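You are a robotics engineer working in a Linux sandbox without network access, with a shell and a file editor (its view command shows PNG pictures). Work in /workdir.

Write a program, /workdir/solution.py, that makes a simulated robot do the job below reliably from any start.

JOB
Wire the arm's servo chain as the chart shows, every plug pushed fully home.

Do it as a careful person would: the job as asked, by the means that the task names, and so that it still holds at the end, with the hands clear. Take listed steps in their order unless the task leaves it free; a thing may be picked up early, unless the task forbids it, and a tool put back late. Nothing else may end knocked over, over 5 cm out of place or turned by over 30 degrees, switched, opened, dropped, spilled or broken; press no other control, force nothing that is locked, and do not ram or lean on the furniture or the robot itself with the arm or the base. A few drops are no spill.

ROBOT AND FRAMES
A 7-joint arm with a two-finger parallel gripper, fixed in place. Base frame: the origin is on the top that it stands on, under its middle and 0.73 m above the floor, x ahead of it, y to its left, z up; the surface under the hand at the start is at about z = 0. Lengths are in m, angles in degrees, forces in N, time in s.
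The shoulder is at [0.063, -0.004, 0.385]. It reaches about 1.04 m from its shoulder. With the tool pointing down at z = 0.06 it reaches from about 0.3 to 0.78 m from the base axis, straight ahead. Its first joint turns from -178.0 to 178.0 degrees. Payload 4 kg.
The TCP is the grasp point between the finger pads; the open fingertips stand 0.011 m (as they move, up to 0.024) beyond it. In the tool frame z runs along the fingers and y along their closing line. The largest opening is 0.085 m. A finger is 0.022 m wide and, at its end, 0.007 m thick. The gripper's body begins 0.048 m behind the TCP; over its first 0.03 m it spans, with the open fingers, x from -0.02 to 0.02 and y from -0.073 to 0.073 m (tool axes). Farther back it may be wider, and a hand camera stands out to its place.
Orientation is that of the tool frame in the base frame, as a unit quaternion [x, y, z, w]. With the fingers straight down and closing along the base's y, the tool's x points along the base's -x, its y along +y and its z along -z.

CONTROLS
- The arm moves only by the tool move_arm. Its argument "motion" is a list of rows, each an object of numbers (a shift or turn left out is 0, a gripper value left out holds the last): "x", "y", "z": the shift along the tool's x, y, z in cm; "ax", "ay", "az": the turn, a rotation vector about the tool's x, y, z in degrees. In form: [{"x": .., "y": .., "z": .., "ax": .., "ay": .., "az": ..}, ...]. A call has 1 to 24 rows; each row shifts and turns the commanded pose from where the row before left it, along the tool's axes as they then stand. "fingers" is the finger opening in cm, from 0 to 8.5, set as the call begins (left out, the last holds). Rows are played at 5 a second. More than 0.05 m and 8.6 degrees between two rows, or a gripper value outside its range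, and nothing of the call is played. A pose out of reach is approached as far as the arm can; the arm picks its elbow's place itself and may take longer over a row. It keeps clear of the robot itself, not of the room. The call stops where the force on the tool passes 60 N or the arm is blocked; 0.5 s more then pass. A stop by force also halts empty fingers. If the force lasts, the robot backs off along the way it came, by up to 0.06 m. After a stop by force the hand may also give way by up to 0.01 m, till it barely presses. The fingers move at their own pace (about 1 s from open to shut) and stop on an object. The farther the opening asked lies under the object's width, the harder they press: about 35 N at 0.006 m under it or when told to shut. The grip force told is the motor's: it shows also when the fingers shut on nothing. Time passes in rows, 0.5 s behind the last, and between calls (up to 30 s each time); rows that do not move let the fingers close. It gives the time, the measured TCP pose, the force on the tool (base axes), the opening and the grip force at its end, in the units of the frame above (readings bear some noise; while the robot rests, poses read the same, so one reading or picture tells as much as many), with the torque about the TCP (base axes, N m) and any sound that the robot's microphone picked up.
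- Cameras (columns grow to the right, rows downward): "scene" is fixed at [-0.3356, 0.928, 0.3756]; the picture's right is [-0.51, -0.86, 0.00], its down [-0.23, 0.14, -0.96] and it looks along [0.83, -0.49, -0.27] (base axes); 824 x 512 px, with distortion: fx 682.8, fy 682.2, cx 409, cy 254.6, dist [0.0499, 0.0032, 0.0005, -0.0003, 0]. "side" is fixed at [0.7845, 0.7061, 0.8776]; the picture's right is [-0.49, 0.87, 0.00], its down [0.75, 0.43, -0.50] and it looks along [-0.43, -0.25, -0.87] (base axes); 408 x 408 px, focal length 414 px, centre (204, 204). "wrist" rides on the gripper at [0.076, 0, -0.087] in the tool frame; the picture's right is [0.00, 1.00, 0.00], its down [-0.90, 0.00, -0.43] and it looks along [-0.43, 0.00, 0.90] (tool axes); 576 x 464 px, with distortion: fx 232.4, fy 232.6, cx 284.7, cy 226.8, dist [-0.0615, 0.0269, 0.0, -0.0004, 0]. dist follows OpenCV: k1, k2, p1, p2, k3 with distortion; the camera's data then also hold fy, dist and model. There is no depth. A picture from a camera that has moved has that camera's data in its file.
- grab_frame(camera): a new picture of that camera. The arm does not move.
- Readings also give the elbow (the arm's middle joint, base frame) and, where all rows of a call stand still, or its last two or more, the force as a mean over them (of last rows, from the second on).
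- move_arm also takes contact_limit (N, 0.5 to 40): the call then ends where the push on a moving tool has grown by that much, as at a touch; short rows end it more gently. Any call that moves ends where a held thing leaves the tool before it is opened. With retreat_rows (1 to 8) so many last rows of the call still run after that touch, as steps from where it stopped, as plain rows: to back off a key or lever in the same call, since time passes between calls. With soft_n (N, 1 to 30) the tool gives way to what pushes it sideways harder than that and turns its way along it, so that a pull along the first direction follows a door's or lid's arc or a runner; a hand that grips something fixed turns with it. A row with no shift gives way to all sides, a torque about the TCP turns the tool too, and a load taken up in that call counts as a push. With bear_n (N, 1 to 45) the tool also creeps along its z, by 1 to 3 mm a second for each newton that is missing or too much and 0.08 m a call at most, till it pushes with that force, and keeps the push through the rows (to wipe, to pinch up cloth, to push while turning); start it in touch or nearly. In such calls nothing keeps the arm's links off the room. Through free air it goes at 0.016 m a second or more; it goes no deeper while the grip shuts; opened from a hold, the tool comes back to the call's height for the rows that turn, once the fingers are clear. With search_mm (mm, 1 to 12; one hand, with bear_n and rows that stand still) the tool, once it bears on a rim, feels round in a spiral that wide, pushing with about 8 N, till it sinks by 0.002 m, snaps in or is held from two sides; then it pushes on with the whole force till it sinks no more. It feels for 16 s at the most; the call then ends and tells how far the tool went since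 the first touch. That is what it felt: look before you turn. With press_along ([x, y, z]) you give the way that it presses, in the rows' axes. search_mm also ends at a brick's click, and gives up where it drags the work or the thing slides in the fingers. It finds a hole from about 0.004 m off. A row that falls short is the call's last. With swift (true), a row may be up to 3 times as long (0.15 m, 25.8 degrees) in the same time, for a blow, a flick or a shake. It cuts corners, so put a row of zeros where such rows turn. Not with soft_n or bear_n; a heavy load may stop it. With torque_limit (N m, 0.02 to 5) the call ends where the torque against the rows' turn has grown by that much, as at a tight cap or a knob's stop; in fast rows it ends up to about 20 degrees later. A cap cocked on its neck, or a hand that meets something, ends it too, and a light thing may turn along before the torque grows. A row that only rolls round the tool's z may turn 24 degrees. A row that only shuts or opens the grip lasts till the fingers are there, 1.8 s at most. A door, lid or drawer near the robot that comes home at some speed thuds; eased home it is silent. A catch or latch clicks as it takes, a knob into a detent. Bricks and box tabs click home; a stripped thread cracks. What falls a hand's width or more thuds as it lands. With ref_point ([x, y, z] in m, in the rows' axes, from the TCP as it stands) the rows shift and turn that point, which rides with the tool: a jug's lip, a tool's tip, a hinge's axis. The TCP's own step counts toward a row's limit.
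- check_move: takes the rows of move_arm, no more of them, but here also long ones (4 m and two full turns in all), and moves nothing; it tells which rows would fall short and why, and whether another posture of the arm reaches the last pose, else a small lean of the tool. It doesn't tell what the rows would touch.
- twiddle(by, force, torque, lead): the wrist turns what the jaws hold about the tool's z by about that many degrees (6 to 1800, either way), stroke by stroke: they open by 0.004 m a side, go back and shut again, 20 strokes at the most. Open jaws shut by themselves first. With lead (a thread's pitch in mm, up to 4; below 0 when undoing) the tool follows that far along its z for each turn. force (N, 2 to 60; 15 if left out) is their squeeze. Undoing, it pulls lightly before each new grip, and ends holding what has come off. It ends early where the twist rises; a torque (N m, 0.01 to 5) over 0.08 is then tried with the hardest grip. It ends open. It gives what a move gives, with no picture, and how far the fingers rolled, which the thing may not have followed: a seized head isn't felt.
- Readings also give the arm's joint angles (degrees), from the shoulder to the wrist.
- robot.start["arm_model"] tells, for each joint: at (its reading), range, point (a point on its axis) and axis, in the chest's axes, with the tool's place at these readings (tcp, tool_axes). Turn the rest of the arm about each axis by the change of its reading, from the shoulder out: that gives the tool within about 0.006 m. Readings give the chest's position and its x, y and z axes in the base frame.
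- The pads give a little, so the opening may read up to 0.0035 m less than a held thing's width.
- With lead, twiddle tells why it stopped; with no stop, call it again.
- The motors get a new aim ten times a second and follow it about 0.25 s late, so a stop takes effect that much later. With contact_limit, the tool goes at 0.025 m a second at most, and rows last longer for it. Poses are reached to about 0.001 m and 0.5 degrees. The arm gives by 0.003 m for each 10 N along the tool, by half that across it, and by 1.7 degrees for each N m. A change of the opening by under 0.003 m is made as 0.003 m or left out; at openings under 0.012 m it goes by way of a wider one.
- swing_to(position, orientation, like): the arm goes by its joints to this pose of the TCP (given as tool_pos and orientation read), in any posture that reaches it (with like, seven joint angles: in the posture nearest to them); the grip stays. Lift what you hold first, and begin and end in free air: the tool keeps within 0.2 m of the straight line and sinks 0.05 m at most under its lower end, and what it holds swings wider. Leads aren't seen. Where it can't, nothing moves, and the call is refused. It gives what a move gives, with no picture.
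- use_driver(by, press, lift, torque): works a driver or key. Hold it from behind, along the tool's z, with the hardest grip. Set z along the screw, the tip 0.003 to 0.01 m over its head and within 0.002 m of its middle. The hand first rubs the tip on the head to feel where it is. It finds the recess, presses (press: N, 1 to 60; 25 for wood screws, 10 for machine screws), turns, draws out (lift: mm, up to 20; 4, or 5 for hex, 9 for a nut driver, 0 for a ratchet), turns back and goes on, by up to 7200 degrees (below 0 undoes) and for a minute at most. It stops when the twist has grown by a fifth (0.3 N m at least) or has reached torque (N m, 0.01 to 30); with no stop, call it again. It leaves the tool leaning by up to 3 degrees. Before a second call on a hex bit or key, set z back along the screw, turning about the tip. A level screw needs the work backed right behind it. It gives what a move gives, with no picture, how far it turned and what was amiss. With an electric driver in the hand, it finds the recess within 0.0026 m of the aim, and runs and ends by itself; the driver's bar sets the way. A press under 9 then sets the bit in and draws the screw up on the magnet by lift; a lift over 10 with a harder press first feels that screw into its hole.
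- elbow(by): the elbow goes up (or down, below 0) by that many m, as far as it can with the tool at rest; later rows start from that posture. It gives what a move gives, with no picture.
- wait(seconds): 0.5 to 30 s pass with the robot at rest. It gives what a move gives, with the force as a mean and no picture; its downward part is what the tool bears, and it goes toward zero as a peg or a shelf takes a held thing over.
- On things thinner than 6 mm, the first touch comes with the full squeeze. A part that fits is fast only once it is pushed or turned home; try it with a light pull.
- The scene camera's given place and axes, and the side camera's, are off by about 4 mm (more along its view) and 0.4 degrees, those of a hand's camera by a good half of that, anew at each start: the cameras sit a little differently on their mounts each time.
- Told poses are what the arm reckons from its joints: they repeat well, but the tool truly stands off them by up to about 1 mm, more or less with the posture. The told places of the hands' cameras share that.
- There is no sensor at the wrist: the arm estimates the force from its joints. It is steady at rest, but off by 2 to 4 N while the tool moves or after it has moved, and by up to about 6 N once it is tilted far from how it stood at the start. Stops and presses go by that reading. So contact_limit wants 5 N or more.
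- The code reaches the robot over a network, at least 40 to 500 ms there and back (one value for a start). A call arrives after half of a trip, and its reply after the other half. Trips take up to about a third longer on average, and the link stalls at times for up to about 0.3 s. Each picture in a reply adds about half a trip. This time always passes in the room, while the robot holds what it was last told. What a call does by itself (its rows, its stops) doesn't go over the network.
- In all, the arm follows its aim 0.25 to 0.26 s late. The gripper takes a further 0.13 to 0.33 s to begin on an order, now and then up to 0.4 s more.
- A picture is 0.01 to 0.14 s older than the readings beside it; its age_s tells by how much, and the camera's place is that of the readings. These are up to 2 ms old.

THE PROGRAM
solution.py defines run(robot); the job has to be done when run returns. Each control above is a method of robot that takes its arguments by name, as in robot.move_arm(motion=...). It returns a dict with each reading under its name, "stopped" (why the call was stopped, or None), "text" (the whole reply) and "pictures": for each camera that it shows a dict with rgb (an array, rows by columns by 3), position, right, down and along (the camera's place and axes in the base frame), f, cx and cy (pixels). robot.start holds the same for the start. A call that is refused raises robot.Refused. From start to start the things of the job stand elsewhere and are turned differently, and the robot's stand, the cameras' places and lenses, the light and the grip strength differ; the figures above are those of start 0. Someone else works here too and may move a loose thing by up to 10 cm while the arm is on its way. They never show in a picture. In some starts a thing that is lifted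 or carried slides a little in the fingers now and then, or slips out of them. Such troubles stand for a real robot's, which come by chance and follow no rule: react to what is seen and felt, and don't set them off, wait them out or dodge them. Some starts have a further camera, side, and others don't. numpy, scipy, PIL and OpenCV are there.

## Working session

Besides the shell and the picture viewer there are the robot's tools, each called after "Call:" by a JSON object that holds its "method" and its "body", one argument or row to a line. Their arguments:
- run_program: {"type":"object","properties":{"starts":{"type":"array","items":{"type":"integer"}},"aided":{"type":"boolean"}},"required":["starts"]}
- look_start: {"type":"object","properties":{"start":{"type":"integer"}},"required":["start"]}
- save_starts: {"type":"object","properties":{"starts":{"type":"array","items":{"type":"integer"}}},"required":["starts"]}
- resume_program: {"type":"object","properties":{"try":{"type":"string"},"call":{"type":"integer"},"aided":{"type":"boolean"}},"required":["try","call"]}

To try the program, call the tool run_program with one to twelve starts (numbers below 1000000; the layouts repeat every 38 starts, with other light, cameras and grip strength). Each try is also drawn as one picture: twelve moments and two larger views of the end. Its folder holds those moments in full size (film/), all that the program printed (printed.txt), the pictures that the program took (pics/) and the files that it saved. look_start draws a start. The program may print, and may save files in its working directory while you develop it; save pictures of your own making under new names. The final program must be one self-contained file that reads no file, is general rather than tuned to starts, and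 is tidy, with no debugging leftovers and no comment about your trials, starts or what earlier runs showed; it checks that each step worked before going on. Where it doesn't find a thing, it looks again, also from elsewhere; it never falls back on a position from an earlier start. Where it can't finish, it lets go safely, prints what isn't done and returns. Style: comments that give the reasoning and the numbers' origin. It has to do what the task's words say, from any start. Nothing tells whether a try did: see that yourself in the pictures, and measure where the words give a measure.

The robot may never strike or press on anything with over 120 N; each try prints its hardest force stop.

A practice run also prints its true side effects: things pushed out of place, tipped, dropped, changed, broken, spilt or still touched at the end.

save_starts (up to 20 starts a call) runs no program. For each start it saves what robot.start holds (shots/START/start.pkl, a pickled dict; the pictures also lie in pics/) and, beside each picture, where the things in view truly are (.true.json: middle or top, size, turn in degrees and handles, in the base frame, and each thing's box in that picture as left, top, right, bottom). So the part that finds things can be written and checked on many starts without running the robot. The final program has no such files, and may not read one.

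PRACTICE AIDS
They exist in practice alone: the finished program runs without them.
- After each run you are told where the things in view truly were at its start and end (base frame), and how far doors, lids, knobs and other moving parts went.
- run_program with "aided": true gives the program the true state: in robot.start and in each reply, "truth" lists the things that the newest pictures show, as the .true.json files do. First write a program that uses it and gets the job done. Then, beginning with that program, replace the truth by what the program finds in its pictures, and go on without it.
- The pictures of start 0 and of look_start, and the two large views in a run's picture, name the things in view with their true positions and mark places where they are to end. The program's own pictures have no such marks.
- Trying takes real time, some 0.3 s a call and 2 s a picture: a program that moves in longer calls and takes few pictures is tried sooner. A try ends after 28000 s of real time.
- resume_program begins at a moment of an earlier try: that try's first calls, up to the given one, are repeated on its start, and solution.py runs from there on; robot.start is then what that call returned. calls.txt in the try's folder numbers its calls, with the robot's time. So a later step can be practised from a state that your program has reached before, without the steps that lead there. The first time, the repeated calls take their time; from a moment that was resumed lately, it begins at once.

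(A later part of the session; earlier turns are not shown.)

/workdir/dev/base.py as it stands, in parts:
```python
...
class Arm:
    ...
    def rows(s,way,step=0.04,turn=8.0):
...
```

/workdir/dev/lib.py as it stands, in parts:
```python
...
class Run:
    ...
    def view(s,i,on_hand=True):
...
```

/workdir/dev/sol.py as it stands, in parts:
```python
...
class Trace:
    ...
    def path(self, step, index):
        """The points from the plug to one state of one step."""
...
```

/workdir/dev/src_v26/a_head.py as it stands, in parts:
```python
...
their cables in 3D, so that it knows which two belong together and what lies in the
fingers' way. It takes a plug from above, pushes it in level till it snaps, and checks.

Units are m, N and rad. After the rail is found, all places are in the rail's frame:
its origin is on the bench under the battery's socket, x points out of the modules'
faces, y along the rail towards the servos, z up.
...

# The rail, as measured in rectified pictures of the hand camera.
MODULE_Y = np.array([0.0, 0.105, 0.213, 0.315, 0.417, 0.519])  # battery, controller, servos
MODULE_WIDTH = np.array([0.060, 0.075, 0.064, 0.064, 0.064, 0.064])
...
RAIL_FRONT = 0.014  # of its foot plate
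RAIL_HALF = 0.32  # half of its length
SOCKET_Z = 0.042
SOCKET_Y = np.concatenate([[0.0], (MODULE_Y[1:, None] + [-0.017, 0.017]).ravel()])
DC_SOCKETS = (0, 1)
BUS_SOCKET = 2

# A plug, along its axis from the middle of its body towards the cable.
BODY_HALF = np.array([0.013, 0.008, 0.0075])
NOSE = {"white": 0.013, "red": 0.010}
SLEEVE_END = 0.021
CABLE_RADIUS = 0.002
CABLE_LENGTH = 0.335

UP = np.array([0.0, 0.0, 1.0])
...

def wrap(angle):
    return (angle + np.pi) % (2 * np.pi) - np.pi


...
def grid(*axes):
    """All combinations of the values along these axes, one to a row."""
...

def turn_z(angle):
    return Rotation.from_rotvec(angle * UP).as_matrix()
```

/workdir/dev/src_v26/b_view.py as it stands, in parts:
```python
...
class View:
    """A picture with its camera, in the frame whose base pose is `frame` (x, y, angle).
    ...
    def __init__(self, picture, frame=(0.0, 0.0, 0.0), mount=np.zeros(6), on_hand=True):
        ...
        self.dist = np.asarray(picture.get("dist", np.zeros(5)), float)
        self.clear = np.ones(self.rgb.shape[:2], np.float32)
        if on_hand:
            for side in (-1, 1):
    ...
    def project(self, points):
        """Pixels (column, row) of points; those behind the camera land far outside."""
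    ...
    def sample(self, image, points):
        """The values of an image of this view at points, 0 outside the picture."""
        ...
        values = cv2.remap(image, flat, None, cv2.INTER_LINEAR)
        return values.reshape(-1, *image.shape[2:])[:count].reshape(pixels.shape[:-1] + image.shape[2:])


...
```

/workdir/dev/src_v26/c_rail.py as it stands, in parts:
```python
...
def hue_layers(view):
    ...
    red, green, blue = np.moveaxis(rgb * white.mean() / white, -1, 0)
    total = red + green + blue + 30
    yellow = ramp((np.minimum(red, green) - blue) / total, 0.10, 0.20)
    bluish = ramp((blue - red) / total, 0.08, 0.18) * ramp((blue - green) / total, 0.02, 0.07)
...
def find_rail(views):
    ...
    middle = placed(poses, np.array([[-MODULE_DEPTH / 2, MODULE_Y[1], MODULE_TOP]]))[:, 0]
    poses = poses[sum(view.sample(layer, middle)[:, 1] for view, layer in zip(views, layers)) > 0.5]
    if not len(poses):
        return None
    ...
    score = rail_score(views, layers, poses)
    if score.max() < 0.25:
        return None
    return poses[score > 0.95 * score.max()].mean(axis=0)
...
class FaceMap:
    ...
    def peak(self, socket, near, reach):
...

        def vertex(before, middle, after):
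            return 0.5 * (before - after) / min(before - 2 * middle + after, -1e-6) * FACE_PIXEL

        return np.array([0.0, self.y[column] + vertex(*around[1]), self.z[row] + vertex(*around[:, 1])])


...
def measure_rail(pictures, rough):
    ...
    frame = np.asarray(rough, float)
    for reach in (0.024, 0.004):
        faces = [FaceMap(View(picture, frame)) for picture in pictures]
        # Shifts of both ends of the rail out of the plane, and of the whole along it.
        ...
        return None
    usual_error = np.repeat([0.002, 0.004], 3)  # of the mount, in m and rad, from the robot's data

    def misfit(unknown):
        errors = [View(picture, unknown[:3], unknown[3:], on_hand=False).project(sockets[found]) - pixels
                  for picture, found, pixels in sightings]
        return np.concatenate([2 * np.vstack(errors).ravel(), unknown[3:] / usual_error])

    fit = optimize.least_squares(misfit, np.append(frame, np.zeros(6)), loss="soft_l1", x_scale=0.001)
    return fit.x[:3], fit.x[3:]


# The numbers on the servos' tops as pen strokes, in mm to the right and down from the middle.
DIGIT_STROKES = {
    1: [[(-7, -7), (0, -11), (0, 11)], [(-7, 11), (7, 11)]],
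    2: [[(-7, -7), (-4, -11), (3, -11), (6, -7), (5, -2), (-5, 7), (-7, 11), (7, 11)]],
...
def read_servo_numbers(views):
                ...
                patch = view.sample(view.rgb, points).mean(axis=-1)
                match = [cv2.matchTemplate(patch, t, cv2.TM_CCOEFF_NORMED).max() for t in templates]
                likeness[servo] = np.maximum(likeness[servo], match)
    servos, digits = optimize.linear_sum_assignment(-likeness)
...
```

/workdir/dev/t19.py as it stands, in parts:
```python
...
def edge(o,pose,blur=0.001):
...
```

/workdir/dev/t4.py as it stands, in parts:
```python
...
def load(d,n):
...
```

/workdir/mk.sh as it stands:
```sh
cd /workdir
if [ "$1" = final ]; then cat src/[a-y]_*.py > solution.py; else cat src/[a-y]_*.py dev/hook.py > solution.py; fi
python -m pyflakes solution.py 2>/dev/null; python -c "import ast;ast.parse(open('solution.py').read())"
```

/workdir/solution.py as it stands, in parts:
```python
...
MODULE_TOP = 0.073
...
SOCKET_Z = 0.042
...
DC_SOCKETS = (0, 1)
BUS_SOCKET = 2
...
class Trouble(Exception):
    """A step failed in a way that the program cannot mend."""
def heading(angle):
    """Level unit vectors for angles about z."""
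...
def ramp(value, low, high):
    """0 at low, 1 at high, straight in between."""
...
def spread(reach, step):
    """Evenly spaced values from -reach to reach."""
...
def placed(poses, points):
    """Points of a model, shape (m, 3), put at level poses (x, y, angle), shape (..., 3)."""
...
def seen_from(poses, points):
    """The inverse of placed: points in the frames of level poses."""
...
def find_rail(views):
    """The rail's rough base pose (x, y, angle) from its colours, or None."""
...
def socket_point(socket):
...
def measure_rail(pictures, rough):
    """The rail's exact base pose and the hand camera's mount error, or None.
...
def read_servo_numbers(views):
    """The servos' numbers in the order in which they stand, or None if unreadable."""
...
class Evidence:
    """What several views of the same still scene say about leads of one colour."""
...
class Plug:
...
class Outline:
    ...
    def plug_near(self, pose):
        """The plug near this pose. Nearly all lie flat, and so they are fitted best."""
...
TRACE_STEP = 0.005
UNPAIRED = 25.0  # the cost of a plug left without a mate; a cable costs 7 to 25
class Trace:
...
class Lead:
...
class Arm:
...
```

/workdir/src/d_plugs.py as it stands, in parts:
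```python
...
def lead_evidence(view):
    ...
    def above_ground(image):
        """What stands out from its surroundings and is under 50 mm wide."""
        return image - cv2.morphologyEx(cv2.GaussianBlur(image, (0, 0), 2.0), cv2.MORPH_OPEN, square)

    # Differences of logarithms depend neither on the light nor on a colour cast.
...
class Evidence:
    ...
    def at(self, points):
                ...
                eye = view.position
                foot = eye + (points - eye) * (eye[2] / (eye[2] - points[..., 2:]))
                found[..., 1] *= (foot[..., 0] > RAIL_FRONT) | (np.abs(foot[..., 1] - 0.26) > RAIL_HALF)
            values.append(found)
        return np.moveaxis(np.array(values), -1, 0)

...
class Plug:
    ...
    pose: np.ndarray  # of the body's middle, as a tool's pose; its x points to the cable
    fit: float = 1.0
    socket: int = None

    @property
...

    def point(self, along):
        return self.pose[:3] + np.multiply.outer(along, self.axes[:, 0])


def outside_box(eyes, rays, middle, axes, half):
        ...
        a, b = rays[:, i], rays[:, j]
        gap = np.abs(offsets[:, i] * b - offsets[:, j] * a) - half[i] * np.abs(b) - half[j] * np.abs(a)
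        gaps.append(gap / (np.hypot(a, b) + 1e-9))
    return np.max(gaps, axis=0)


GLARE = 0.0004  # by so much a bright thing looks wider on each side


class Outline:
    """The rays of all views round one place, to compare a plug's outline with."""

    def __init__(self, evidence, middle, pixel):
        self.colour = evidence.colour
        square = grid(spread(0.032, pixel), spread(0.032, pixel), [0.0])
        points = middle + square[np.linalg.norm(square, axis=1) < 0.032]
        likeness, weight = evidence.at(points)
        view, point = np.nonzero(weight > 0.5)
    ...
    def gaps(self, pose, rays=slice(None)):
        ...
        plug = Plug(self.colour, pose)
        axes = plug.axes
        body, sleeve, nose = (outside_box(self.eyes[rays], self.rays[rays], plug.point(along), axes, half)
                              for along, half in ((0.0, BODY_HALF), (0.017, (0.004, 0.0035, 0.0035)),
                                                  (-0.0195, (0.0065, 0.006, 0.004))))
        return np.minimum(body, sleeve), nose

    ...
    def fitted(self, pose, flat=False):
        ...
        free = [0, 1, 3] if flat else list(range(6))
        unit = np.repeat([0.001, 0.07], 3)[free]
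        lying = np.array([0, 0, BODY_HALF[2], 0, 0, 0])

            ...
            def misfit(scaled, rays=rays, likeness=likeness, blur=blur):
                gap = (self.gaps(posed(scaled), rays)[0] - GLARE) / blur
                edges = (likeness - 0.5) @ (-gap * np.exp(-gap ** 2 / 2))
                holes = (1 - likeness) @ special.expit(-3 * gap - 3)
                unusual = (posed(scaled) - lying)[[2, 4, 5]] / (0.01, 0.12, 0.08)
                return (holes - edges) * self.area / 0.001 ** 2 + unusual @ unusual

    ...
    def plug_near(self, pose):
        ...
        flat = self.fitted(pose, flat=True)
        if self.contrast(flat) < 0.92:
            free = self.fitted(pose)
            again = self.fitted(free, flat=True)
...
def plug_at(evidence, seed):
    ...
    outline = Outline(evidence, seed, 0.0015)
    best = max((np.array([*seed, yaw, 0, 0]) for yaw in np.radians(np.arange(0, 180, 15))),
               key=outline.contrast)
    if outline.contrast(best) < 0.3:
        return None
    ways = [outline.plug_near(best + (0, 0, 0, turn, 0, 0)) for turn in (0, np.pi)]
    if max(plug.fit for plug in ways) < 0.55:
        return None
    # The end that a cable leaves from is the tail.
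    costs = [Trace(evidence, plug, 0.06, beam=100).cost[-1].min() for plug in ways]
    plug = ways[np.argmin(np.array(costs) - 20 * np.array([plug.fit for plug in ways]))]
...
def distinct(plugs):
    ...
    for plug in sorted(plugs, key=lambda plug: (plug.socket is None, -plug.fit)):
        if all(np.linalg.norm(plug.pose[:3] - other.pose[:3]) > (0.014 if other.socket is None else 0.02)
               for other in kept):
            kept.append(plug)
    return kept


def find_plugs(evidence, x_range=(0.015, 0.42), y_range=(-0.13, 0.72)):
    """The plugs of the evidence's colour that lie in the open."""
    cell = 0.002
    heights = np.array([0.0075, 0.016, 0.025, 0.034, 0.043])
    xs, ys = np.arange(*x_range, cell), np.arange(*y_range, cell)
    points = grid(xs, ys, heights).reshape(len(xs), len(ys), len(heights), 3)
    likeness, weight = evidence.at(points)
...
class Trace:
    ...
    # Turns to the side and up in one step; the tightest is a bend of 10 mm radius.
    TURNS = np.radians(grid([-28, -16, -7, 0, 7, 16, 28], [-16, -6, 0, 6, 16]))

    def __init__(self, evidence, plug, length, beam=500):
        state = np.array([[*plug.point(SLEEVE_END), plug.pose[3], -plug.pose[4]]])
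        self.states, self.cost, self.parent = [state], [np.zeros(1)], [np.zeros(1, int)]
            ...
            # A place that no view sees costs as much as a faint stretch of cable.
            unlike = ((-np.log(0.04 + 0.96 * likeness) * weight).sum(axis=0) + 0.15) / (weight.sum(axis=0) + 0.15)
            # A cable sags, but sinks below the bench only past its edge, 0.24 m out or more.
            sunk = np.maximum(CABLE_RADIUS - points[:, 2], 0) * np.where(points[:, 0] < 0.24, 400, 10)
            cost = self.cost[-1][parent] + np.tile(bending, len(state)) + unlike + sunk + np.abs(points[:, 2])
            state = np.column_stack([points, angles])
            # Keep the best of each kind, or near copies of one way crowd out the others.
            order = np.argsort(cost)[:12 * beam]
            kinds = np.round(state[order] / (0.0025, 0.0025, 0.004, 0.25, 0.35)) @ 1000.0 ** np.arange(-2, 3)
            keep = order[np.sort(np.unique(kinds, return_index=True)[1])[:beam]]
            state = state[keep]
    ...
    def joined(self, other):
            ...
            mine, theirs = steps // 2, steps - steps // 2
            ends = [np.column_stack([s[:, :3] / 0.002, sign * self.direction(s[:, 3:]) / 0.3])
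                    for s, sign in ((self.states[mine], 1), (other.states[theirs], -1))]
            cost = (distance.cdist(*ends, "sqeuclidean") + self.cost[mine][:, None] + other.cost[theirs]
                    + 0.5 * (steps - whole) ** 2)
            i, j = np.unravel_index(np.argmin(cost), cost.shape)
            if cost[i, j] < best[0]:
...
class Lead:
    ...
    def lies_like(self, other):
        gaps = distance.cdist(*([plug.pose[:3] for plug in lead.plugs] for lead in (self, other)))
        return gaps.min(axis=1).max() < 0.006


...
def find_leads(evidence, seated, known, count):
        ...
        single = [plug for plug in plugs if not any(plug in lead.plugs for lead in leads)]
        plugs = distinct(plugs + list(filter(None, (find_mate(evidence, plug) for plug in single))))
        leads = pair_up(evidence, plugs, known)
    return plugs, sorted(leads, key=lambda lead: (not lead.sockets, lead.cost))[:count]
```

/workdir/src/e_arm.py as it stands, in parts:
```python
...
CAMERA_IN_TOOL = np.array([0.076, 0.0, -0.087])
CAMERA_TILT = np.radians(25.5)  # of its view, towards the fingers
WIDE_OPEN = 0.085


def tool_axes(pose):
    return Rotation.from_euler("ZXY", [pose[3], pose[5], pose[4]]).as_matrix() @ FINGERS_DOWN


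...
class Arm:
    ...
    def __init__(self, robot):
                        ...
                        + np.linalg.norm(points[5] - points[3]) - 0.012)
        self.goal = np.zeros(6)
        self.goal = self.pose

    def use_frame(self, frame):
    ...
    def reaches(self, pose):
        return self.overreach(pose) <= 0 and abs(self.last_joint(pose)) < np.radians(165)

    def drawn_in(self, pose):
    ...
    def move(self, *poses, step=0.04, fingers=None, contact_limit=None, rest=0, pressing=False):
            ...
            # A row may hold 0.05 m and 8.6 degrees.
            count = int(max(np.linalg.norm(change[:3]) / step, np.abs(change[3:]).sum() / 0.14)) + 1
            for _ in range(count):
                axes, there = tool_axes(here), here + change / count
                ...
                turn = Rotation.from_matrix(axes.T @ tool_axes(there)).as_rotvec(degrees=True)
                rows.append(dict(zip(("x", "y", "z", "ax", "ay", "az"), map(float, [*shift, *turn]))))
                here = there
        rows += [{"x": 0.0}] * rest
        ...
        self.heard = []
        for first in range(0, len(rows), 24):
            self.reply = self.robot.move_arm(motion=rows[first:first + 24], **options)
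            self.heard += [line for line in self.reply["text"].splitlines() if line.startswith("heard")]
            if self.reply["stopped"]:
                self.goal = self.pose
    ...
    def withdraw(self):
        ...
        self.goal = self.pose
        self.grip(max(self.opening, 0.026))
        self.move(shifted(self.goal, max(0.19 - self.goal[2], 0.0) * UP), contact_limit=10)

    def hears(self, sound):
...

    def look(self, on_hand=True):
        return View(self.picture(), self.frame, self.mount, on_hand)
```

View /workdir/runs/027_start53/film.png

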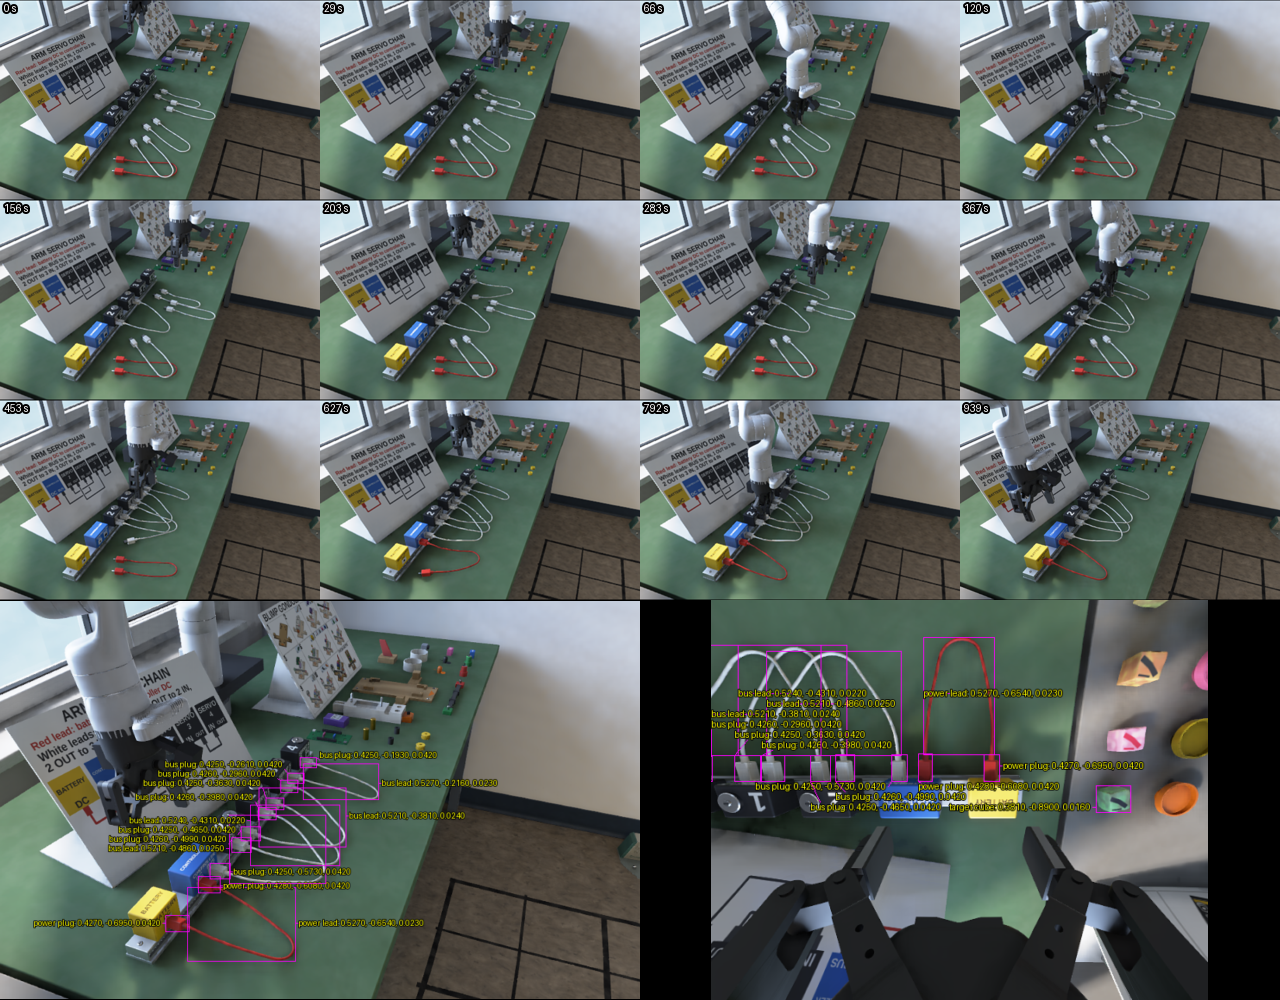

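```bash
cd /workdir; cat runs/0{1[4-9],2[0-9]}_*/printed.txt | sort | uniq -c | sort -rn | head -20; grep -l "no longer where" runs/*/printed.txt; grep -l "slipped" runs/02*/printed.txt; python -m pyflakes --version; python -m pycodestyle --version; awk 'length>100' solution.py | wc -l; cat dev/mkres.py
```

```text
     48 The chain is wired, all plugs home.
     28 Looking again: a lead was not found.
     17 Looking again: the plug did not sit right in the fingers.
     16 Looking again: the plug fell out of the socket.
     14 Looking again: the plug slipped out of the fingers.
     14 Looking again: the fingers did not close on the lead alone.
      9 Looking again: the cable was caught.
      8 2 OUT to 3 IN: the plug did not sit right in the fingers
      3 orientation: [0.973, -0.229, 0.0, 0.0]
      3 grip_width: 0.0476
      3 Not done: battery DC to controller DC is not plugged in; BUS to 1 IN is not plugged in; 1 OUT to 2 IN is not plugged in; 2 OUT to 3 IN is not plugged in; 3 OUT to 4 IN is not plugged in.
      3 All five leads are plugged in.
      3 1 OUT to 2 IN: the fingers did not close on the lead alone
      2 Looking again: no way to get at the plug.
      1 {'joint angles': [52.0, 55.6, -2.2, 57.7, 2.0, 66.8, -80.5], 'elbow': [0.2779, 0.27, 0.6231], 'tool_pos': [0.4422, 0.5078, 0.1899], 'stopped': None}
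      1 {'joint angles': [52.0, 55.5, -2.2, 57.7, 1.9, 66.8, -80.5], 'elbow': [0.2779, 0.27, 0.6231], 'tool_pos': [0.4421, 0.5079, 0.1901], 'stopped': None}
      1 {'joint angles': [46.5, 56.7, -15.8, 57.1, 14.2, 67.8, -87.3], 'elbow': [0.306, 0.2501, 0.6168], 'tool_pos': [0.4422, 0.5082, 0.191], 'stopped': None}
      1 {'joint angles': [32.3, 68.4, -61.8, 56.2, 56.1, 80.7, -106.8], 'elbow': [0.3939, 0.2011, 0.545], 'tool_pos': [0.4419, 0.5079, 0.1896]}
      1 {'at': [20.68, 31.38, 48.75, 83.39, -23.72, 75.91, -150.3], 'range': [[-175.0, 175.0], [-126.0, 126.0], [-175.0, 175.0], [2.0, 145.0], [-175.0, 175.0], [-117.0, 117.0], [-175.0, 175.0]], 'point': [[0.06, 0.0, -0.1283], [0.0619, -0.005, 0.0], [0.1666, 0.0277, 0.1797], [0.2715, 0.0717, 0.3568], [0.4495, -0.0229, 0.3037], [0.5389, -0.0736, 0.278], [0.539, -0.0737, 0.1105]], 'axis': [[0.0, 0.0, 1.0], [-0.3531, 0.9356, 0.0], [-0.4871, -0.1839, -0.8538], [0.3677, 0.8436, -0.3914], [-0.843, 0.48, 0.2427], [0.4946, 0.8691, -0.0013], [0.0, 0.0015, 1.0]], 'slides': [False, False, False, False, False, False, False], 'tcp': [0.539, -0.0739, -0.0315], 'tool_axes': [[-1.0, -0.001, 0.0], [-0.001, 1.0, -0.0015], [0.0, -0.0015, -1.0]]}
      1 tool_pos: [0.4422, 0.5082, 0.191]
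runs/026_start29/printed.txt
61
# usage: mkres.py RUN survey_index body.py  -> solution.py that restores the state of that survey and runs body(job,arm,say)
from lib import *
import subprocess
r=Run(sys.argv[1]); e=r.surveys[int(sys.argv[2])]; p=r.L['pics'][e['pics'][1]-1]
state=dict(frame=p['frame'].tolist(),mount=p['mount'].tolist(),chart=e['chart'],seats={int(k):(c,q.tolist(),e['holds'][k].tolist()) for k,(c,q) in e['seated'].items()})
calls=[l for l in open(r.d+'/calls.txt') if 'grab_frame' in l]
print('resume at call',calls[e['pics'][1]-1].split()[0])
subprocess.run(['sh','/workdir/mk.sh'])
body=open(sys.argv[3]).read() if len(sys.argv)>3 else 'def body(job,arm,say): job.work()\n'
open('/workdir/solution.py','a').write('\nSTATE=%r\n'%state+body+'''
def EXPERIMENT(env):
    global _run
    def _r(robot):
        arm=Arm(robot); arm.use_frame(STATE['frame']); arm.mount=np.array(STATE['mount']); arm.goal[3]=wrap(arm.goal[3])
        job=Job(arm,STATE['chart'])
        for k,(c,q,h) in STATE['seats'].items(): job.seats[k]=Seat(Plug(c,np.array(q),socket=k),np.array(h))
        body(job,arm,env['say']); print(job.faults())
    _run=_r
''')
python3.13: No module named pyflakes
python3.13: No module named pycodestyle
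```

```bash
cd /workdir/dev; cat > t33.py <<'EOF'
from lib import *
import os
for d in sorted(glob.glob('/workdir/runs/02[2-6]_start*')):
    if not os.path.exists(d+'/log.pkl'): continue
    name=os.path.basename(d); r=Run(name); s=int(name.split('start')[1])
    if not r.surveys: continue
    def things(t): return [] if not t else (t if isinstance(t,list) else t['things'])
    f=glob.glob(f'/workdir/shots/{s}/pics/*.true.json')
    T0=[]
    for x in f: T0+=things(json.load(open(x)))
    T0=[(t['name'],np.array(t['centre'])) for t in T0 if 'centre' in t]
    out=[]
    for i in range(r.surveys[0]['pics'][1]+2):
        for t in things(r.L['pics'][i]['truth']):
            if 'centre' not in t: continue
            c=[np.linalg.norm(np.array(t['centre'])-p) for n,p in T0 if n==t['name']]
            if c and min(c)>0.01 and t['name'] not in [o[1] for o in out]: out.append((i,t['name'],round(min(c),3)))
    if out: print(name,out)
EOF
python t33.py; ls /workdir/shots | wc -l
```

```text
022_start17 [(1, 'target cube', np.float64(0.088))]
022_start22 [(11, 'target cube', np.float64(0.088))]
022_start35 [(1, 'target cube', np.float64(0.088))]
023_start19 [(9, 'target cube', np.float64(0.088))]
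023_start31 [(1, 'target cube', np.float64(0.176))]
025_start29 [(0, 'power lead', np.float64(0.175)), (0, 'power plug', np.float64(0.18)), (0, 'bus lead', np.float64(0.116)), (0, 'bus plug', np.float64(0.096))]
026_start31 [(1, 'target cube', np.float64(0.176))]
37
```

```bash
cd /workdir; cp -r src dev/src_v27; cat mk.sh; python - <<'EOF'
def edit(p,*pairs):
    s=open(p).read()
    for a,b in pairs:
        assert s.count(a)==1,(p,a,s.count(a))
        s=s.replace(a,b)
    open(p,'w').write(s)

edit('src/a_head.py',
('''fingers' way. It takes a plug from above, pushes it in level till it snaps, and checks.
''','''fingers' way. It takes a plug from above, pushes it in level till it snaps, and checks.
The chart sets no order, so the leads are taken such that no loop covers a loose plug.
At the end the plugs are pushed once more, and each cable is followed between its sockets.
'''),
('''# The rail, as measured in rectified pictures of the hand camera.
''','''# The rail's own sizes, as rectified pictures of the hand camera show them.
'''),
('''SOCKET_Y = np.concatenate([[0.0], (MODULE_Y[1:, None] + [-0.017, 0.017]).ravel()])
''','''# The battery has one socket; the controller has DC and BUS, and each servo IN and OUT.
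SOCKET_Y = np.concatenate([[0.0], (MODULE_Y[1:, None] + [-0.017, 0.017]).ravel()])
'''),
('''# A plug, along its axis from the middle of its body towards the cable.
BODY_HALF = np.array([0.013, 0.008, 0.0075])
NOSE = {"white": 0.013, "red": 0.010}
SLEEVE_END = 0.021
CABLE_RADIUS = 0.002
CABLE_LENGTH = 0.335
''','''# A lead's own sizes, from the same pictures and from the fingers' opening on it.
BODY_HALF = np.array([0.013, 0.008, 0.0075])  # of a plug: along its axis, across, up
NOSE = {"white": 0.013, "red": 0.010}  # the length that goes into the socket
SLEEVE_END = 0.021  # from the body's middle to where the cable leaves
CABLE_RADIUS = 0.002
CABLE_LENGTH = 0.335
'''),
('''def wrap(angle):
''','''def wrap(angle):
    """The same angle between -pi and pi."""
'''),
('''def turn_z(angle):
''','''def turn_z(angle):
    """The matrix of a turn about z."""
'''))

edit('src/b_view.py',
('''        return values.reshape(-1, *image.shape[2:])[:count].reshape(pixels.shape[:-1] + image.shape[2:])
''','''        layers = image.shape[2:]
        return values.reshape(-1, *layers)[:count].reshape(pixels.shape[:-1] + layers)
'''),
('''        self.clear = np.ones(self.rgb.shape[:2], np.float32)
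''','''        self.clear = np.ones(self.rgb.shape[:2], np.float32)  # 0 where the gripper shows
'''))

edit('src/c_rail.py',
('''    total = red + green + blue + 30
''','''    total = red + green + blue + 30  # the 30 keeps the grain of black things colourless
'''),
('''    poses = poses[sum(view.sample(layer, middle)[:, 1] for view, layer in zip(views, layers)) > 0.5]
''','''    blue = sum(view.sample(layer, middle)[:, 1] for view, layer in zip(views, layers))
    poses = poses[blue > 0.5]
'''),
('''    if score.max() < 0.25:
''','''    if score.max() < 0.25:  # a perfect view gives 1
'''),
('''        return np.array([0.0, self.y[column] + vertex(*around[1]), self.z[row] + vertex(*around[:, 1])])
''','''        y, z = self.y[column] + vertex(*around[1]), self.z[row] + vertex(*around[:, 1])
        return np.array([0.0, y, z])
'''),
('''        def vertex(before, middle, after):
''','''        def vertex(before, middle, after):
            """Where the parabola through three values peaks."""
'''),
('''    for reach in (0.024, 0.004):
''','''    for reach in (0.024, 0.004):  # the colours place the rail to about 0.02 m
'''),
('''    usual_error = np.repeat([0.002, 0.004], 3)  # of the mount, in m and rad, from the robot's data

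    def misfit(unknown):
        errors = [View(picture, unknown[:3], unknown[3:], on_hand=False).project(sockets[found]) - pixels
                  for picture, found, pixels in sightings]
        return np.concatenate([2 * np.vstack(errors).ravel(), unknown[3:] / usual_error])

    fit = optimize.least_squares(misfit, np.append(frame, np.zeros(6)), loss="soft_l1", x_scale=0.001)
    return fit.x[:3], fit.x[3:]
''','''
    def misfit(unknown):
        """In units of half a pixel, and of the 2 mm and 0.004 rad that a mount is off by."""
        pose, mount = unknown[:3], unknown[3:]
        errors = [View(picture, pose, mount, on_hand=False).project(sockets[found]) - pixels
                  for picture, found, pixels in sightings]
        return np.append(np.vstack(errors) / 0.5, mount / np.repeat([0.002, 0.004], 3))

    guess = np.append(frame, np.zeros(6))
    fit = optimize.least_squares(misfit, guess, loss="soft_l1", x_scale=0.001)
    return fit.x[:3], fit.x[3:]
'''),
('''                match = [cv2.matchTemplate(patch, t, cv2.TM_CCOEFF_NORMED).max() for t in templates]
''','''                match = [cv2.matchTemplate(patch, template, cv2.TM_CCOEFF_NORMED).max()
                         for template in templates]
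'''))

edit('src/d_plugs.py',
('''        return image - cv2.morphologyEx(cv2.GaussianBlur(image, (0, 0), 2.0), cv2.MORPH_OPEN, square)
''','''        smooth = cv2.GaussianBlur(image, (0, 0), 2.0)
        return image - cv2.morphologyEx(smooth, cv2.MORPH_OPEN, square)
'''),
('''                foot = eye + (points - eye) * (eye[2] / (eye[2] - points[..., 2:]))
                found[..., 1] *= (foot[..., 0] > RAIL_FRONT) | (np.abs(foot[..., 1] - 0.26) > RAIL_HALF)
''','''                foot = eye + (points - eye) * (eye[2] / (eye[2] - points[..., 2:]))
                past_ends = np.abs(foot[..., 1] - RAIL_MIDDLE) > RAIL_HALF
                found[..., 1] *= (foot[..., 0] > RAIL_FRONT) | past_ends
'''),
('''    fit: float = 1.0
    socket: int = None
''','''    fit: float = 1.0  # how clearly the pictures show it
    socket: int = None  # that it sits in
'''),
('''    def point(self, along):
''','''    def point(self, along):
        """The point on its axis that is so far from the middle towards the cable."""
'''),
('''        gap = np.abs(offsets[:, i] * b - offsets[:, j] * a) - half[i] * np.abs(b) - half[j] * np.abs(a)
        gaps.append(gap / (np.hypot(a, b) + 1e-9))
''','''        reach = half[i] * np.abs(b) + half[j] * np.abs(a)
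        gap = np.abs(offsets[:, i] * b - offsets[:, j] * a) - reach
        gaps.append(gap / (np.hypot(a, b) + 1e-9))
'''),
('''GLARE = 0.0004  # by so much a bright thing looks wider on each side


class Outline:
    """The rays of all views round one place, to compare a plug's outline with."""

''','''class Outline:
    """The rays of all views round one place, to compare a plug's outline with."""

    # A plug's body, sleeve and nose: each box's place along the axis, and its half size.
    BOXES = [(0.0, BODY_HALF), (0.017, (0.004, 0.0035, 0.0035)), (-0.0195, (0.0065, 0.006, 0.004))]
    GLARE = 0.0004  # by so much a bright thing looks wider on each side

'''),
('''        axes = plug.axes
        body, sleeve, nose = (outside_box(self.eyes[rays], self.rays[rays], plug.point(along), axes, half)
                              for along, half in ((0.0, BODY_HALF), (0.017, (0.004, 0.0035, 0.0035)),
                                                  (-0.0195, (0.0065, 0.006, 0.004))))
''','''        eyes, ways, axes = self.eyes[rays], self.rays[rays], plug.axes
        body, sleeve, nose = (outside_box(eyes, ways, plug.point(along), axes, half)
                              for along, half in self.BOXES)
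'''),
('''[0] - GLARE) / blur''','''[0] - self.GLARE) / blur'''),
('''        unit = np.repeat([0.001, 0.07], 3)[free]
''','''        unit = np.repeat([0.001, 0.07], 3)[free]  # each moves a corner by about 1 mm
'''),
('''                unusual = (posed(scaled) - lying)[[2, 4, 5]] / (0.01, 0.12, 0.08)
''','''                # Height and tilt show only faintly, so they are drawn towards lying flat.
                unusual = (posed(scaled) - lying)[[2, 4, 5]] / (0.01, 0.12, 0.08)
'''),
('''        if self.contrast(flat) < 0.92:
''','''        if self.contrast(flat) < 0.92:  # what a well fitted plug in the open gives
'''),
('''    best = max((np.array([*seed, yaw, 0, 0]) for yaw in np.radians(np.arange(0, 180, 15))),
               key=outline.contrast)
    if outline.contrast(best) < 0.3:
        return None
''','''    yaws = np.radians(np.arange(0, 180, 15))
    best = max((np.array([*seed, yaw, 0, 0]) for yaw in yaws), key=outline.contrast)
    if outline.contrast(best) < 0.3:
        return None
'''),
('''    if max(plug.fit for plug in ways) < 0.55:
        return None
    # The end that a cable leaves from is the tail.
''','''    if max(plug.fit for plug in ways) < 0.55:  # cables side by side stay under this
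        return None
    # The end that a cable leaves from is the tail: 60 mm of it cost 1, of bare bench 40.
'''),
('''        if all(np.linalg.norm(plug.pose[:3] - other.pose[:3]) > (0.014 if other.socket is None else 0.02)
               for other in kept):
            kept.append(plug)
''','''        # Two bodies cannot be closer than their width; one in a socket may stand out a little.
        rooms = [0.014 if other.socket is None else 0.02 for other in kept]
        gaps = [np.linalg.norm(plug.pose[:3] - other.pose[:3]) for other in kept]
        if np.all(np.greater(gaps, rooms)):
            kept.append(plug)
'''),
('''def find_plugs(evidence, x_range=(0.015, 0.42), y_range=(-0.13, 0.72)):
    """The plugs of the evidence's colour that lie in the open."""
    cell = 0.002
    heights = np.array([0.0075, 0.016, 0.025, 0.034, 0.043])
    xs, ys = np.arange(*x_range, cell), np.arange(*y_range, cell)
''','''def find_plugs(evidence):
    """The plugs of the evidence's colour that lie in the open, as far as a survey sees."""
    heights = np.array([0.0075, 0.016, 0.025, 0.034, 0.043])  # from the bench to the sockets
    xs, ys = np.arange(0.015, 0.42, 0.002), np.arange(-0.13, 0.72, 0.002)
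'''),
('''            unlike = ((-np.log(0.04 + 0.96 * likeness) * weight).sum(axis=0) + 0.15) / (weight.sum(axis=0) + 0.15)
            # A cable sags, but sinks below the bench only past its edge, 0.24 m out or more.
            sunk = np.maximum(CABLE_RADIUS - points[:, 2], 0) * np.where(points[:, 0] < 0.24, 400, 10)
            cost = self.cost[-1][parent] + np.tile(bending, len(state)) + unlike + sunk + np.abs(points[:, 2])
            state = np.column_stack([points, angles])
            # Keep the best of each kind, or near copies of one way crowd out the others.
            order = np.argsort(cost)[:12 * beam]
            kinds = np.round(state[order] / (0.0025, 0.0025, 0.004, 0.25, 0.35)) @ 1000.0 ** np.arange(-2, 3)
''','''            unlike = (-np.log(0.04 + 0.96 * likeness) * weight).sum(axis=0)
            unlike = (unlike + 0.15) / (weight.sum(axis=0) + 0.15)
            # A cable sags, but sinks below the bench only past its edge, 0.24 m out or more.
            x, _, z = points.T
            height = np.abs(z) + np.maximum(CABLE_RADIUS - z, 0) * np.where(x < 0.24, 400, 10)
            cost = self.cost[-1][parent] + np.tile(bending, len(state)) + unlike + height
            state = np.column_stack([points, angles])
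            # Keep the best of each kind, or near copies of one way crowd out the others.
            order = np.argsort(cost)[:12 * beam]
            kinds = np.round(state[order] / self.KIND) @ 1000.0 ** np.arange(-2, 3)
'''),
('''    TURNS = np.radians(grid([-28, -16, -7, 0, 7, 16, 28], [-16, -6, 0, 6, 16]))
''','''    TURNS = np.radians(grid([-28, -16, -7, 0, 7, 16, 28], [-16, -6, 0, 6, 16]))
    # A state is (x, y, z, yaw, slope); those that differ by less than this are of one kind.
    KIND = (0.0025, 0.0025, 0.004, 0.25, 0.35)
'''),
('''            cost = (distance.cdist(*ends, "sqeuclidean") + self.cost[mine][:, None] + other.cost[theirs]
                    + 0.5 * (steps - whole) ** 2)
''','''            cost = (distance.cdist(*ends, "sqeuclidean") + 0.5 * (steps - whole) ** 2
                    + self.cost[mine][:, None] + other.cost[theirs])
'''),
('''            ends = [np.column_stack([s[:, :3] / 0.002''','''            # The two halves should meet to 2 mm and 0.3 rad.
            ends = [np.column_stack([s[:, :3] / 0.002'''),
('''        gaps = distance.cdist(*([plug.pose[:3] for plug in lead.plugs] for lead in (self, other)))
        return gaps.min(axis=1).max() < 0.006
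''','''        ends = ([plug.pose[:3] for plug in lead.plugs] for lead in (self, other))
        return distance.cdist(*ends).min(axis=1).max() < 0.006
'''),
('''        plugs = distinct(plugs + list(filter(None, (find_mate(evidence, plug) for plug in single))))
''','''        mates = [find_mate(evidence, plug) for plug in single]
        plugs = distinct(plugs + [mate for mate in mates if mate is not None])
'''))
edit('src/a_head.py',('''RAIL_HALF = 0.32  # half of its length
''','''RAIL_MIDDLE = 0.26
RAIL_HALF = 0.32  # half of its length
'''))

edit('src/e_arm.py',
('''CAMERA_TILT = np.radians(25.5)  # of its view, towards the fingers
''',''),
('''def tool_axes(pose):
''','''def tool_axes(pose):
    """The tool's x, y and z at a pose, as columns."""
'''),
('''        self.goal = np.zeros(6)
        self.goal = self.pose
''','''        self.goal = np.zeros(6)  # `pose` counts the yaw's whole turns from the goal's
        self.goal = self.pose
'''),
('''        return self.overreach(pose) <= 0 and abs(self.last_joint(pose)) < np.radians(165)
''','''        """Whether the arm gets to a pose with its last joint 10 degrees short of its stops."""
        return self.overreach(pose) <= 0 and abs(self.last_joint(pose)) < np.radians(165)
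'''),
('''            count = int(max(np.linalg.norm(change[:3]) / step, np.abs(change[3:]).sum() / 0.14)) + 1
''','''            length, angle = np.linalg.norm(change[:3]), np.abs(change[3:]).sum()
            count = int(max(length / step, angle / np.radians(8))) + 1
'''),
('''                rows.append(dict(zip(("x", "y", "z", "ax", "ay", "az"), map(float, [*shift, *turn]))))
''','''                rows.append(dict(zip(ROW_KEYS, map(float, [*shift, *turn]))))
'''),
('''WIDE_OPEN = 0.085
''','''WIDE_OPEN = 0.085
NARROW = 0.026  # an opening that fits between the plugs of neighbouring sockets
CLEAR_HEIGHT = 0.19  # with the TCP this high, the leaning hand passes over modules and loops
ROW_KEYS = ("x", "y", "z", "ax", "ay", "az")
MOST_ROWS = 24
'''),
('''        for first in range(0, len(rows), 24):
            self.reply = self.robot.move_arm(motion=rows[first:first + 24], **options)
            self.heard += [line for line in self.reply["text"].splitlines() if line.startswith("heard")]
''','''        for first in range(0, len(rows), MOST_ROWS):
            self.reply = self.robot.move_arm(motion=rows[first:first + MOST_ROWS], **options)
            lines = self.reply["text"].splitlines()
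            self.heard += [line for line in lines if line.startswith("heard")]
'''),
('''        self.grip(max(self.opening, 0.026))
        self.move(shifted(self.goal, max(0.19 - self.goal[2], 0.0) * UP), contact_limit=10)
''','''        self.grip(np.clip(self.opening, NARROW, WIDE_OPEN))
        self.move(shifted(self.goal, max(CLEAR_HEIGHT - self.goal[2], 0.0) * UP), contact_limit=10)
'''),
('''    def look(self, on_hand=True):
        return View(self.picture(), self.frame, self.mount, on_hand)
''','''    def look(self):
        return View(self.picture(), self.frame, self.mount)
'''))
EOF
awk 'length>100 {print FILENAME": "FNR": "$0}' src/[a-e]_*.py
```

```text
cd /workdir
if [ "$1" = final ]; then cat src/[a-y]_*.py > solution.py; else cat src/[a-y]_*.py dev/hook.py > solution.py; fi
python -m pyflakes solution.py 2>/dev/null; python -c "import ast;ast.parse(open('solution.py').read())"
```

```bash
cd /workdir; cat > src/f_plan.py <<'EOF'


# ---------------------------------------------------------------------------- planning

# Plans are ranked by costs that stand for risk: 0 for a square grasp in the open, about 1
# for one that may well fail, and infinite for one that would hit something.

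FINGERTIP = 0.0235  # beyond the TCP, at the openings used here
# The hand's outline at heights above the fingertips: its half width across the closing
# line, and how far it stands out beyond a pad along that line.
HAND_HEIGHTS = np.array([0.0, 0.025, 0.037, 0.044, 0.050, 0.070, 0.087])
HAND_ACROSS = np.array([0.011, 0.011, 0.0135, 0.0135, 0.0195, 0.0195, 0.0375])
HAND_BEYOND = np.array([0.007, 0.010, 0.016, 0.025, 0.033, 0.045, 0.050])
RAIL_EDGES = np.vstack([grid([x], np.arange(-0.05, 0.58, 0.004), [z]) for x, z in
                        ((RAIL_FRONT, 0.008), (0.0, 0.03), (0.0, 0.052), (0.0, MODULE_TOP))])
PLUG_WIDTH = 2 * BODY_HALF[1]
ROOMY = PLUG_WIDTH + 0.016  # the opening for a plug in the open


@dataclass
class Grasp:
    pose: np.ndarray
    opening: float
    width: float  # of what the pads close on
    cost: float
    entry: np.ndarray = None  # from the pose to where the open jaws come down

    @property
    def way_in(self):
        """Down beside the thing, level till over it, and down round it."""
        return [shifted(self.pose, self.entry), shifted(self.pose, self.entry[2] * UP), self.pose]


NO_GRASP = Grasp(None, 0.0, 0.0, np.inf)


def by_cost(choice):
    return choice.cost


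def hand_pose(point, yaw, pitch, roll, opening):
    """The tool pose with the fingertips round a point, and their corners just off the bench."""
    pose = np.array([*point, yaw, pitch, roll])
    dip = HAND_ACROSS[0] * abs(np.sin(pitch)) + (opening / 2 + HAND_BEYOND[0]) * abs(np.sin(roll))
    # 2.5 mm under a plug's axis the tips hold it well and still pass over cables on the bench.
    pose[2] = max(point[2] - 0.0025, dip + 0.0005)
    return shifted(pose, -FINGERTIP * tool_axes(pose)[:, 2])


def fingertips(pose):
    return pose[:3] + FINGERTIP * tool_axes(pose)[:, 2]


def plug_points(plug):
    """Points on a plug's upper edges, from its nose to the stiff start of its cable."""
    local = np.vstack([grid(spread(0.013, 0.0065), spread(0.008, 0.008), [0.0075]),
                       grid([-0.025, -0.019, 0.019], spread(0.005, 0.005), [0.004]),
                       [[0.028, 0.0, 0.0]]])
    return plug.pose[:3] + local @ plug.axes.T


def crowding(gap):
    """The cost of passing something by this gap. Places are seen to 1 or 2 mm."""
    return np.inf if gap < 0.0015 else 100 * max(0.006 - gap, 0)


class Surroundings:
    """What may be in the way of one plug: hard things, and cables that give way."""

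    def __init__(self, plugs, leads, *own):
        """Without the `own` plugs and the first 0.12 m of cable behind each."""
        others = [plug_points(plug) for plug in plugs if plug not in own]
        self.hard = np.vstack([RAIL_EDGES] + others)
        self.cables = np.empty((0, 3))
        for lead in leads:
            first, last = (round(0.12 / TRACE_STEP) * (plug in own) for plug in lead.plugs)
            self.cables = np.vstack([self.cables, lead.cable[first:len(lead.cable) - last]])
        # Traced heights are good to about 2 mm; what is that low lies on the bench.
        self.cables[self.cables[:, 2] < 0.0055, 2] = CABLE_RADIUS

    def room_for(self, plug):
        """How far a plug that lay so would be from all else, seen from above."""
        things = np.vstack([self.hard, self.cables])
        return distance.cdist(plug_points(plug)[:, :2], things[:, :2]).min()

    def cables_along(self, start, end, reach):
        """The points of the cables that come within reach of a line, seen from above."""
        line = np.linspace(start[:2], end[:2], 30)
        return self.cables[distance.cdist(self.cables[:, :2], line).min(axis=1) < reach]

    def hard_gap(self, pose, opening):
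        """How far the nearest hard thing above the fingertips is from the hand."""
        x, y, z = ((self.hard - pose[:3]) @ tool_axes(pose)).T
        height = FINGERTIP - z
        beside = np.maximum(np.abs(x) - np.interp(height, HAND_HEIGHTS, HAND_ACROSS),
                            np.abs(y) - opening / 2 - np.interp(height, HAND_HEIGHTS, HAND_BEYOND))
        return beside[height > -0.0005].min(initial=1.0)

    def cable_gap(self, pose, opening, over=-np.inf, under=np.inf, astride=np.inf):
        """The same for the jaws and the cables that are `over` and `under` two heights.

        The flanks above the jaws only nudge a cable aside. Cables higher than `astride`
        may run between the jaws.
        """
        cables = self.cables[(over < self.cables[:, 2]) & (self.cables[:, 2] < under)]
        x, y, z = ((cables - pose[:3]) @ tool_axes(pose)).T
        outside = np.abs(y) - opening / 2 - HAND_BEYOND[0]
        inside = np.where(cables[:, 2] > astride, opening / 2 - np.abs(y), -np.inf)
        beside = np.max([np.abs(x) - HAND_ACROSS[0], outside, inside], axis=0) - CABLE_RADIUS
        return beside[z - CABLE_RADIUS < FINGERTIP + 0.0005].min(initial=1.0)

    def entered(self, arm, grasp, top, to_shift=False):
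        """The grasp with its best entry and whole cost; `top` is the height of the thing.

        Where another cable hangs over the thing, the jaws come down beside that cable and
        push it away with their outsides. For a mere shift they may also go astride it.
        """
        pose, opening = grasp.pose, grasp.opening
        cost = grasp.cost + crowding(self.hard_gap(pose, opening))
        if cost == np.inf or not arm.reaches(pose):
            return NO_GRASP
        direct = [crowding(self.cable_gap(pose, opening)),
                  # A cable that is only just off the bench gives way under a fingertip.
                  0.7 + crowding(self.cable_gap(pose, opening, over=0.010))]
        if to_shift:
            direct.append(0.3 + crowding(self.cable_gap(pose, opening, astride=top - 0.002)))
        ways = [(min(direct), np.zeros(3))]
        if min(direct) > 0.3:
            ways += self.side_entries(arm, grasp, top, to_shift)
        extra, entry = min(ways, key=lambda way: way[0])
        return replace(grasp, cost=cost + extra, entry=entry)

    def side_entries(self, arm, grasp, top, to_shift):
        """The cost and the entry of each way to the grasp's pose from beside it."""
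        pose, opening = grasp.pose, grasp.opening
        tips = fingertips(pose)[2]
        for angle in range(0, 360, 30):
            # Along the thing the jaws slide low; from elsewhere they pass over it.
            lift = max(top + 0.002 - tips, 0.0) if angle % 180 else 0.0
            not_pushed = crowding(self.cable_gap(pose, opening, under=tips + lift + 0.004))
            if not_pushed == np.inf:
                continue
            # A cable that is pushed far along a plug winds round it when the plug is lifted.
            longest = 0.04 if lift or to_shift else 0.016 if angle else 0.024
            for length in np.arange(0.008, longest + 0.001, 0.008):
                entry = length * heading(pose[3] + np.radians(angle)) + lift * UP
                there = shifted(pose, entry)
                if self.hard_gap(there, opening) < 0.002 or not arm.reaches(there):
                    break
                landing = crowding(self.cable_gap(there, opening) - 0.001)
                yield 0.15 + 12 * length + not_pushed + landing, entry

    def over_nose(self, plug, moved):
        """How far the plug, so moved, must be drawn back to rise without hooking a cable."""
        x, y, z = ((self.cables - plug.pose[:3] - moved) @ plug.axes).T
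        # The nose ends 26 mm before the middle; 6 mm are added all round.
        over = (np.abs(y) < 0.014) & (z > -0.003) & (x > -0.032) & (x < 0.0)
        return (x[over] + 0.036).max(initial=0.0)

    def carry_height(self, start, end):
        """A height for a plug's axis that takes it over all cables between two places."""
        highest = self.cables_along(start, end, 0.045)[:, 2].max(initial=0.0)
        return np.clip(highest + 0.022, SOCKET_Z + 0.004, 0.085)


def home_point(socket):
    """Where the middle of a plug is when it is home in this socket."""
    return socket_point(socket) + (BODY_HALF[0], 0, 0)


def seat_pose(arm, around, plug, hold, socket):
    """The tool pose that has the plug, taken at `hold`, home in a socket; None if there is none.

    The pads centre a plug and square it, but its pitch stays as it was taken.
    """
    in_hand = (plug.pose[:3] - hold[:3]) @ tool_axes(hold) * (1, 0, 1)
    # The red plug's pin is round, so the hand may lean about it to reach farther.
    rolls = np.radians([0, -6, 6, -12, 12, -18, 18, -24, 24])
    for roll in rolls if plug.colour == "red" else [0.0]:
        pose = np.array([*home_point(socket), 0.0, hold[4] - plug.pose[4], roll])
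        pose = shifted(pose, -tool_axes(pose) @ in_hand)
        if arm.reaches(shifted(pose, (0.04, 0, 0))):
            return pose if around.hard_gap(pose, NARROW) > 0.001 else None
    return None


def rocked(seat, pivot, pitch):
    """The seat's pose, pitched about a point."""
    pose = seat + (0, 0, 0, 0, pitch, 0)
    pose[:3] = pivot + tool_axes(pose) @ tool_axes(seat).T @ (seat[:3] - pivot)
    return pose


def plan_pick(arm, around, plug, socket):
    """The best grasp that takes the plug from where it lies into the socket, or None."""
    grasps = []
    rolls = [0, -8, 8, -15, 15] if plug.colour == "red" else [0]  # a keyed plug must lie square
    # The pads sit behind the body's middle, so that they stay clear of the module's face.
    for roll, pitch, along, opening in itertools.product(
            np.radians(rolls), np.radians([0, -6, 6, -12, 12]),
            (0.004, 0.008), (ROOMY, NARROW, PLUG_WIDTH + 0.006)):
        pose = hand_pose(plug.point(along), *(plug.pose[3:] + (0, pitch, roll)), opening)
        # Square on and with the pads on most of the body, the plug stays put under the push.
        shallow = fingertips(pose)[2] - plug.point(along)[2] + 0.0025
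        cost = (3 * abs(roll) + abs(pitch) + 400 * shallow + 200 * (along - 0.004)
                + 20 * (ROOMY - opening))
        if opening > PLUG_WIDTH * (1 + abs(roll)) + 0.003:
            grasps.append(Grasp(pose, opening, PLUG_WIDTH, cost))
    best, top = NO_GRASP, plug_points(plug)[:, 2].max()
    for grasp in sorted(grasps, key=by_cost):
        if grasp.cost < best.cost and seat_pose(arm, around, plug, grasp.pose, socket) is not None:
            best = min(best, around.entered(arm, grasp, top), key=by_cost)
    return None if best is NO_GRASP else best


def holds_for_shift(arm, around, lead, plug):
    """The best hold at each of some places on a plug and on the 0.1 m of cable behind it."""
    cable = lead.cable_from(plug)
    places = [(plug.point(along), plug.pose[3], PLUG_WIDTH, 5 * abs(along))
              for along in (0.003, -0.008, 0.013)]
    for step in range(3, 21, 2):
        tangent = cable[step + 2] - cable[step - 2]
        yaw = np.arctan2(tangent[1], tangent[0])
        # The farther from the plug the cable is held, the less surely the plug follows.
        places.append((cable[step], yaw, 2 * CABLE_RADIUS, 0.3 + 0.05 * step))
    # Skew, pitch, roll, and the room between the jaws beside the thing.
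    styles = grid(np.radians([0, -25, 25]), np.radians([0, -15, 15, -30, 30]),
                  np.radians([0, -8, 8, -15, 15]), [0.009, 0.016, 0.028])
    costs = np.abs(styles - (0, 0, 0, 0.016)) @ (1, 1, 2, 10)
    holds = []
    for point, yaw, width, cost in places:
        best, top = NO_GRASP, point[2] + max(width / 2, 0.005)
        for (skew, pitch, roll, room), extra in zip(styles[np.argsort(costs)], np.sort(costs)):
            if cost + extra < best.cost:
                opening = width + room + 2 * BODY_HALF[0] * abs(skew)
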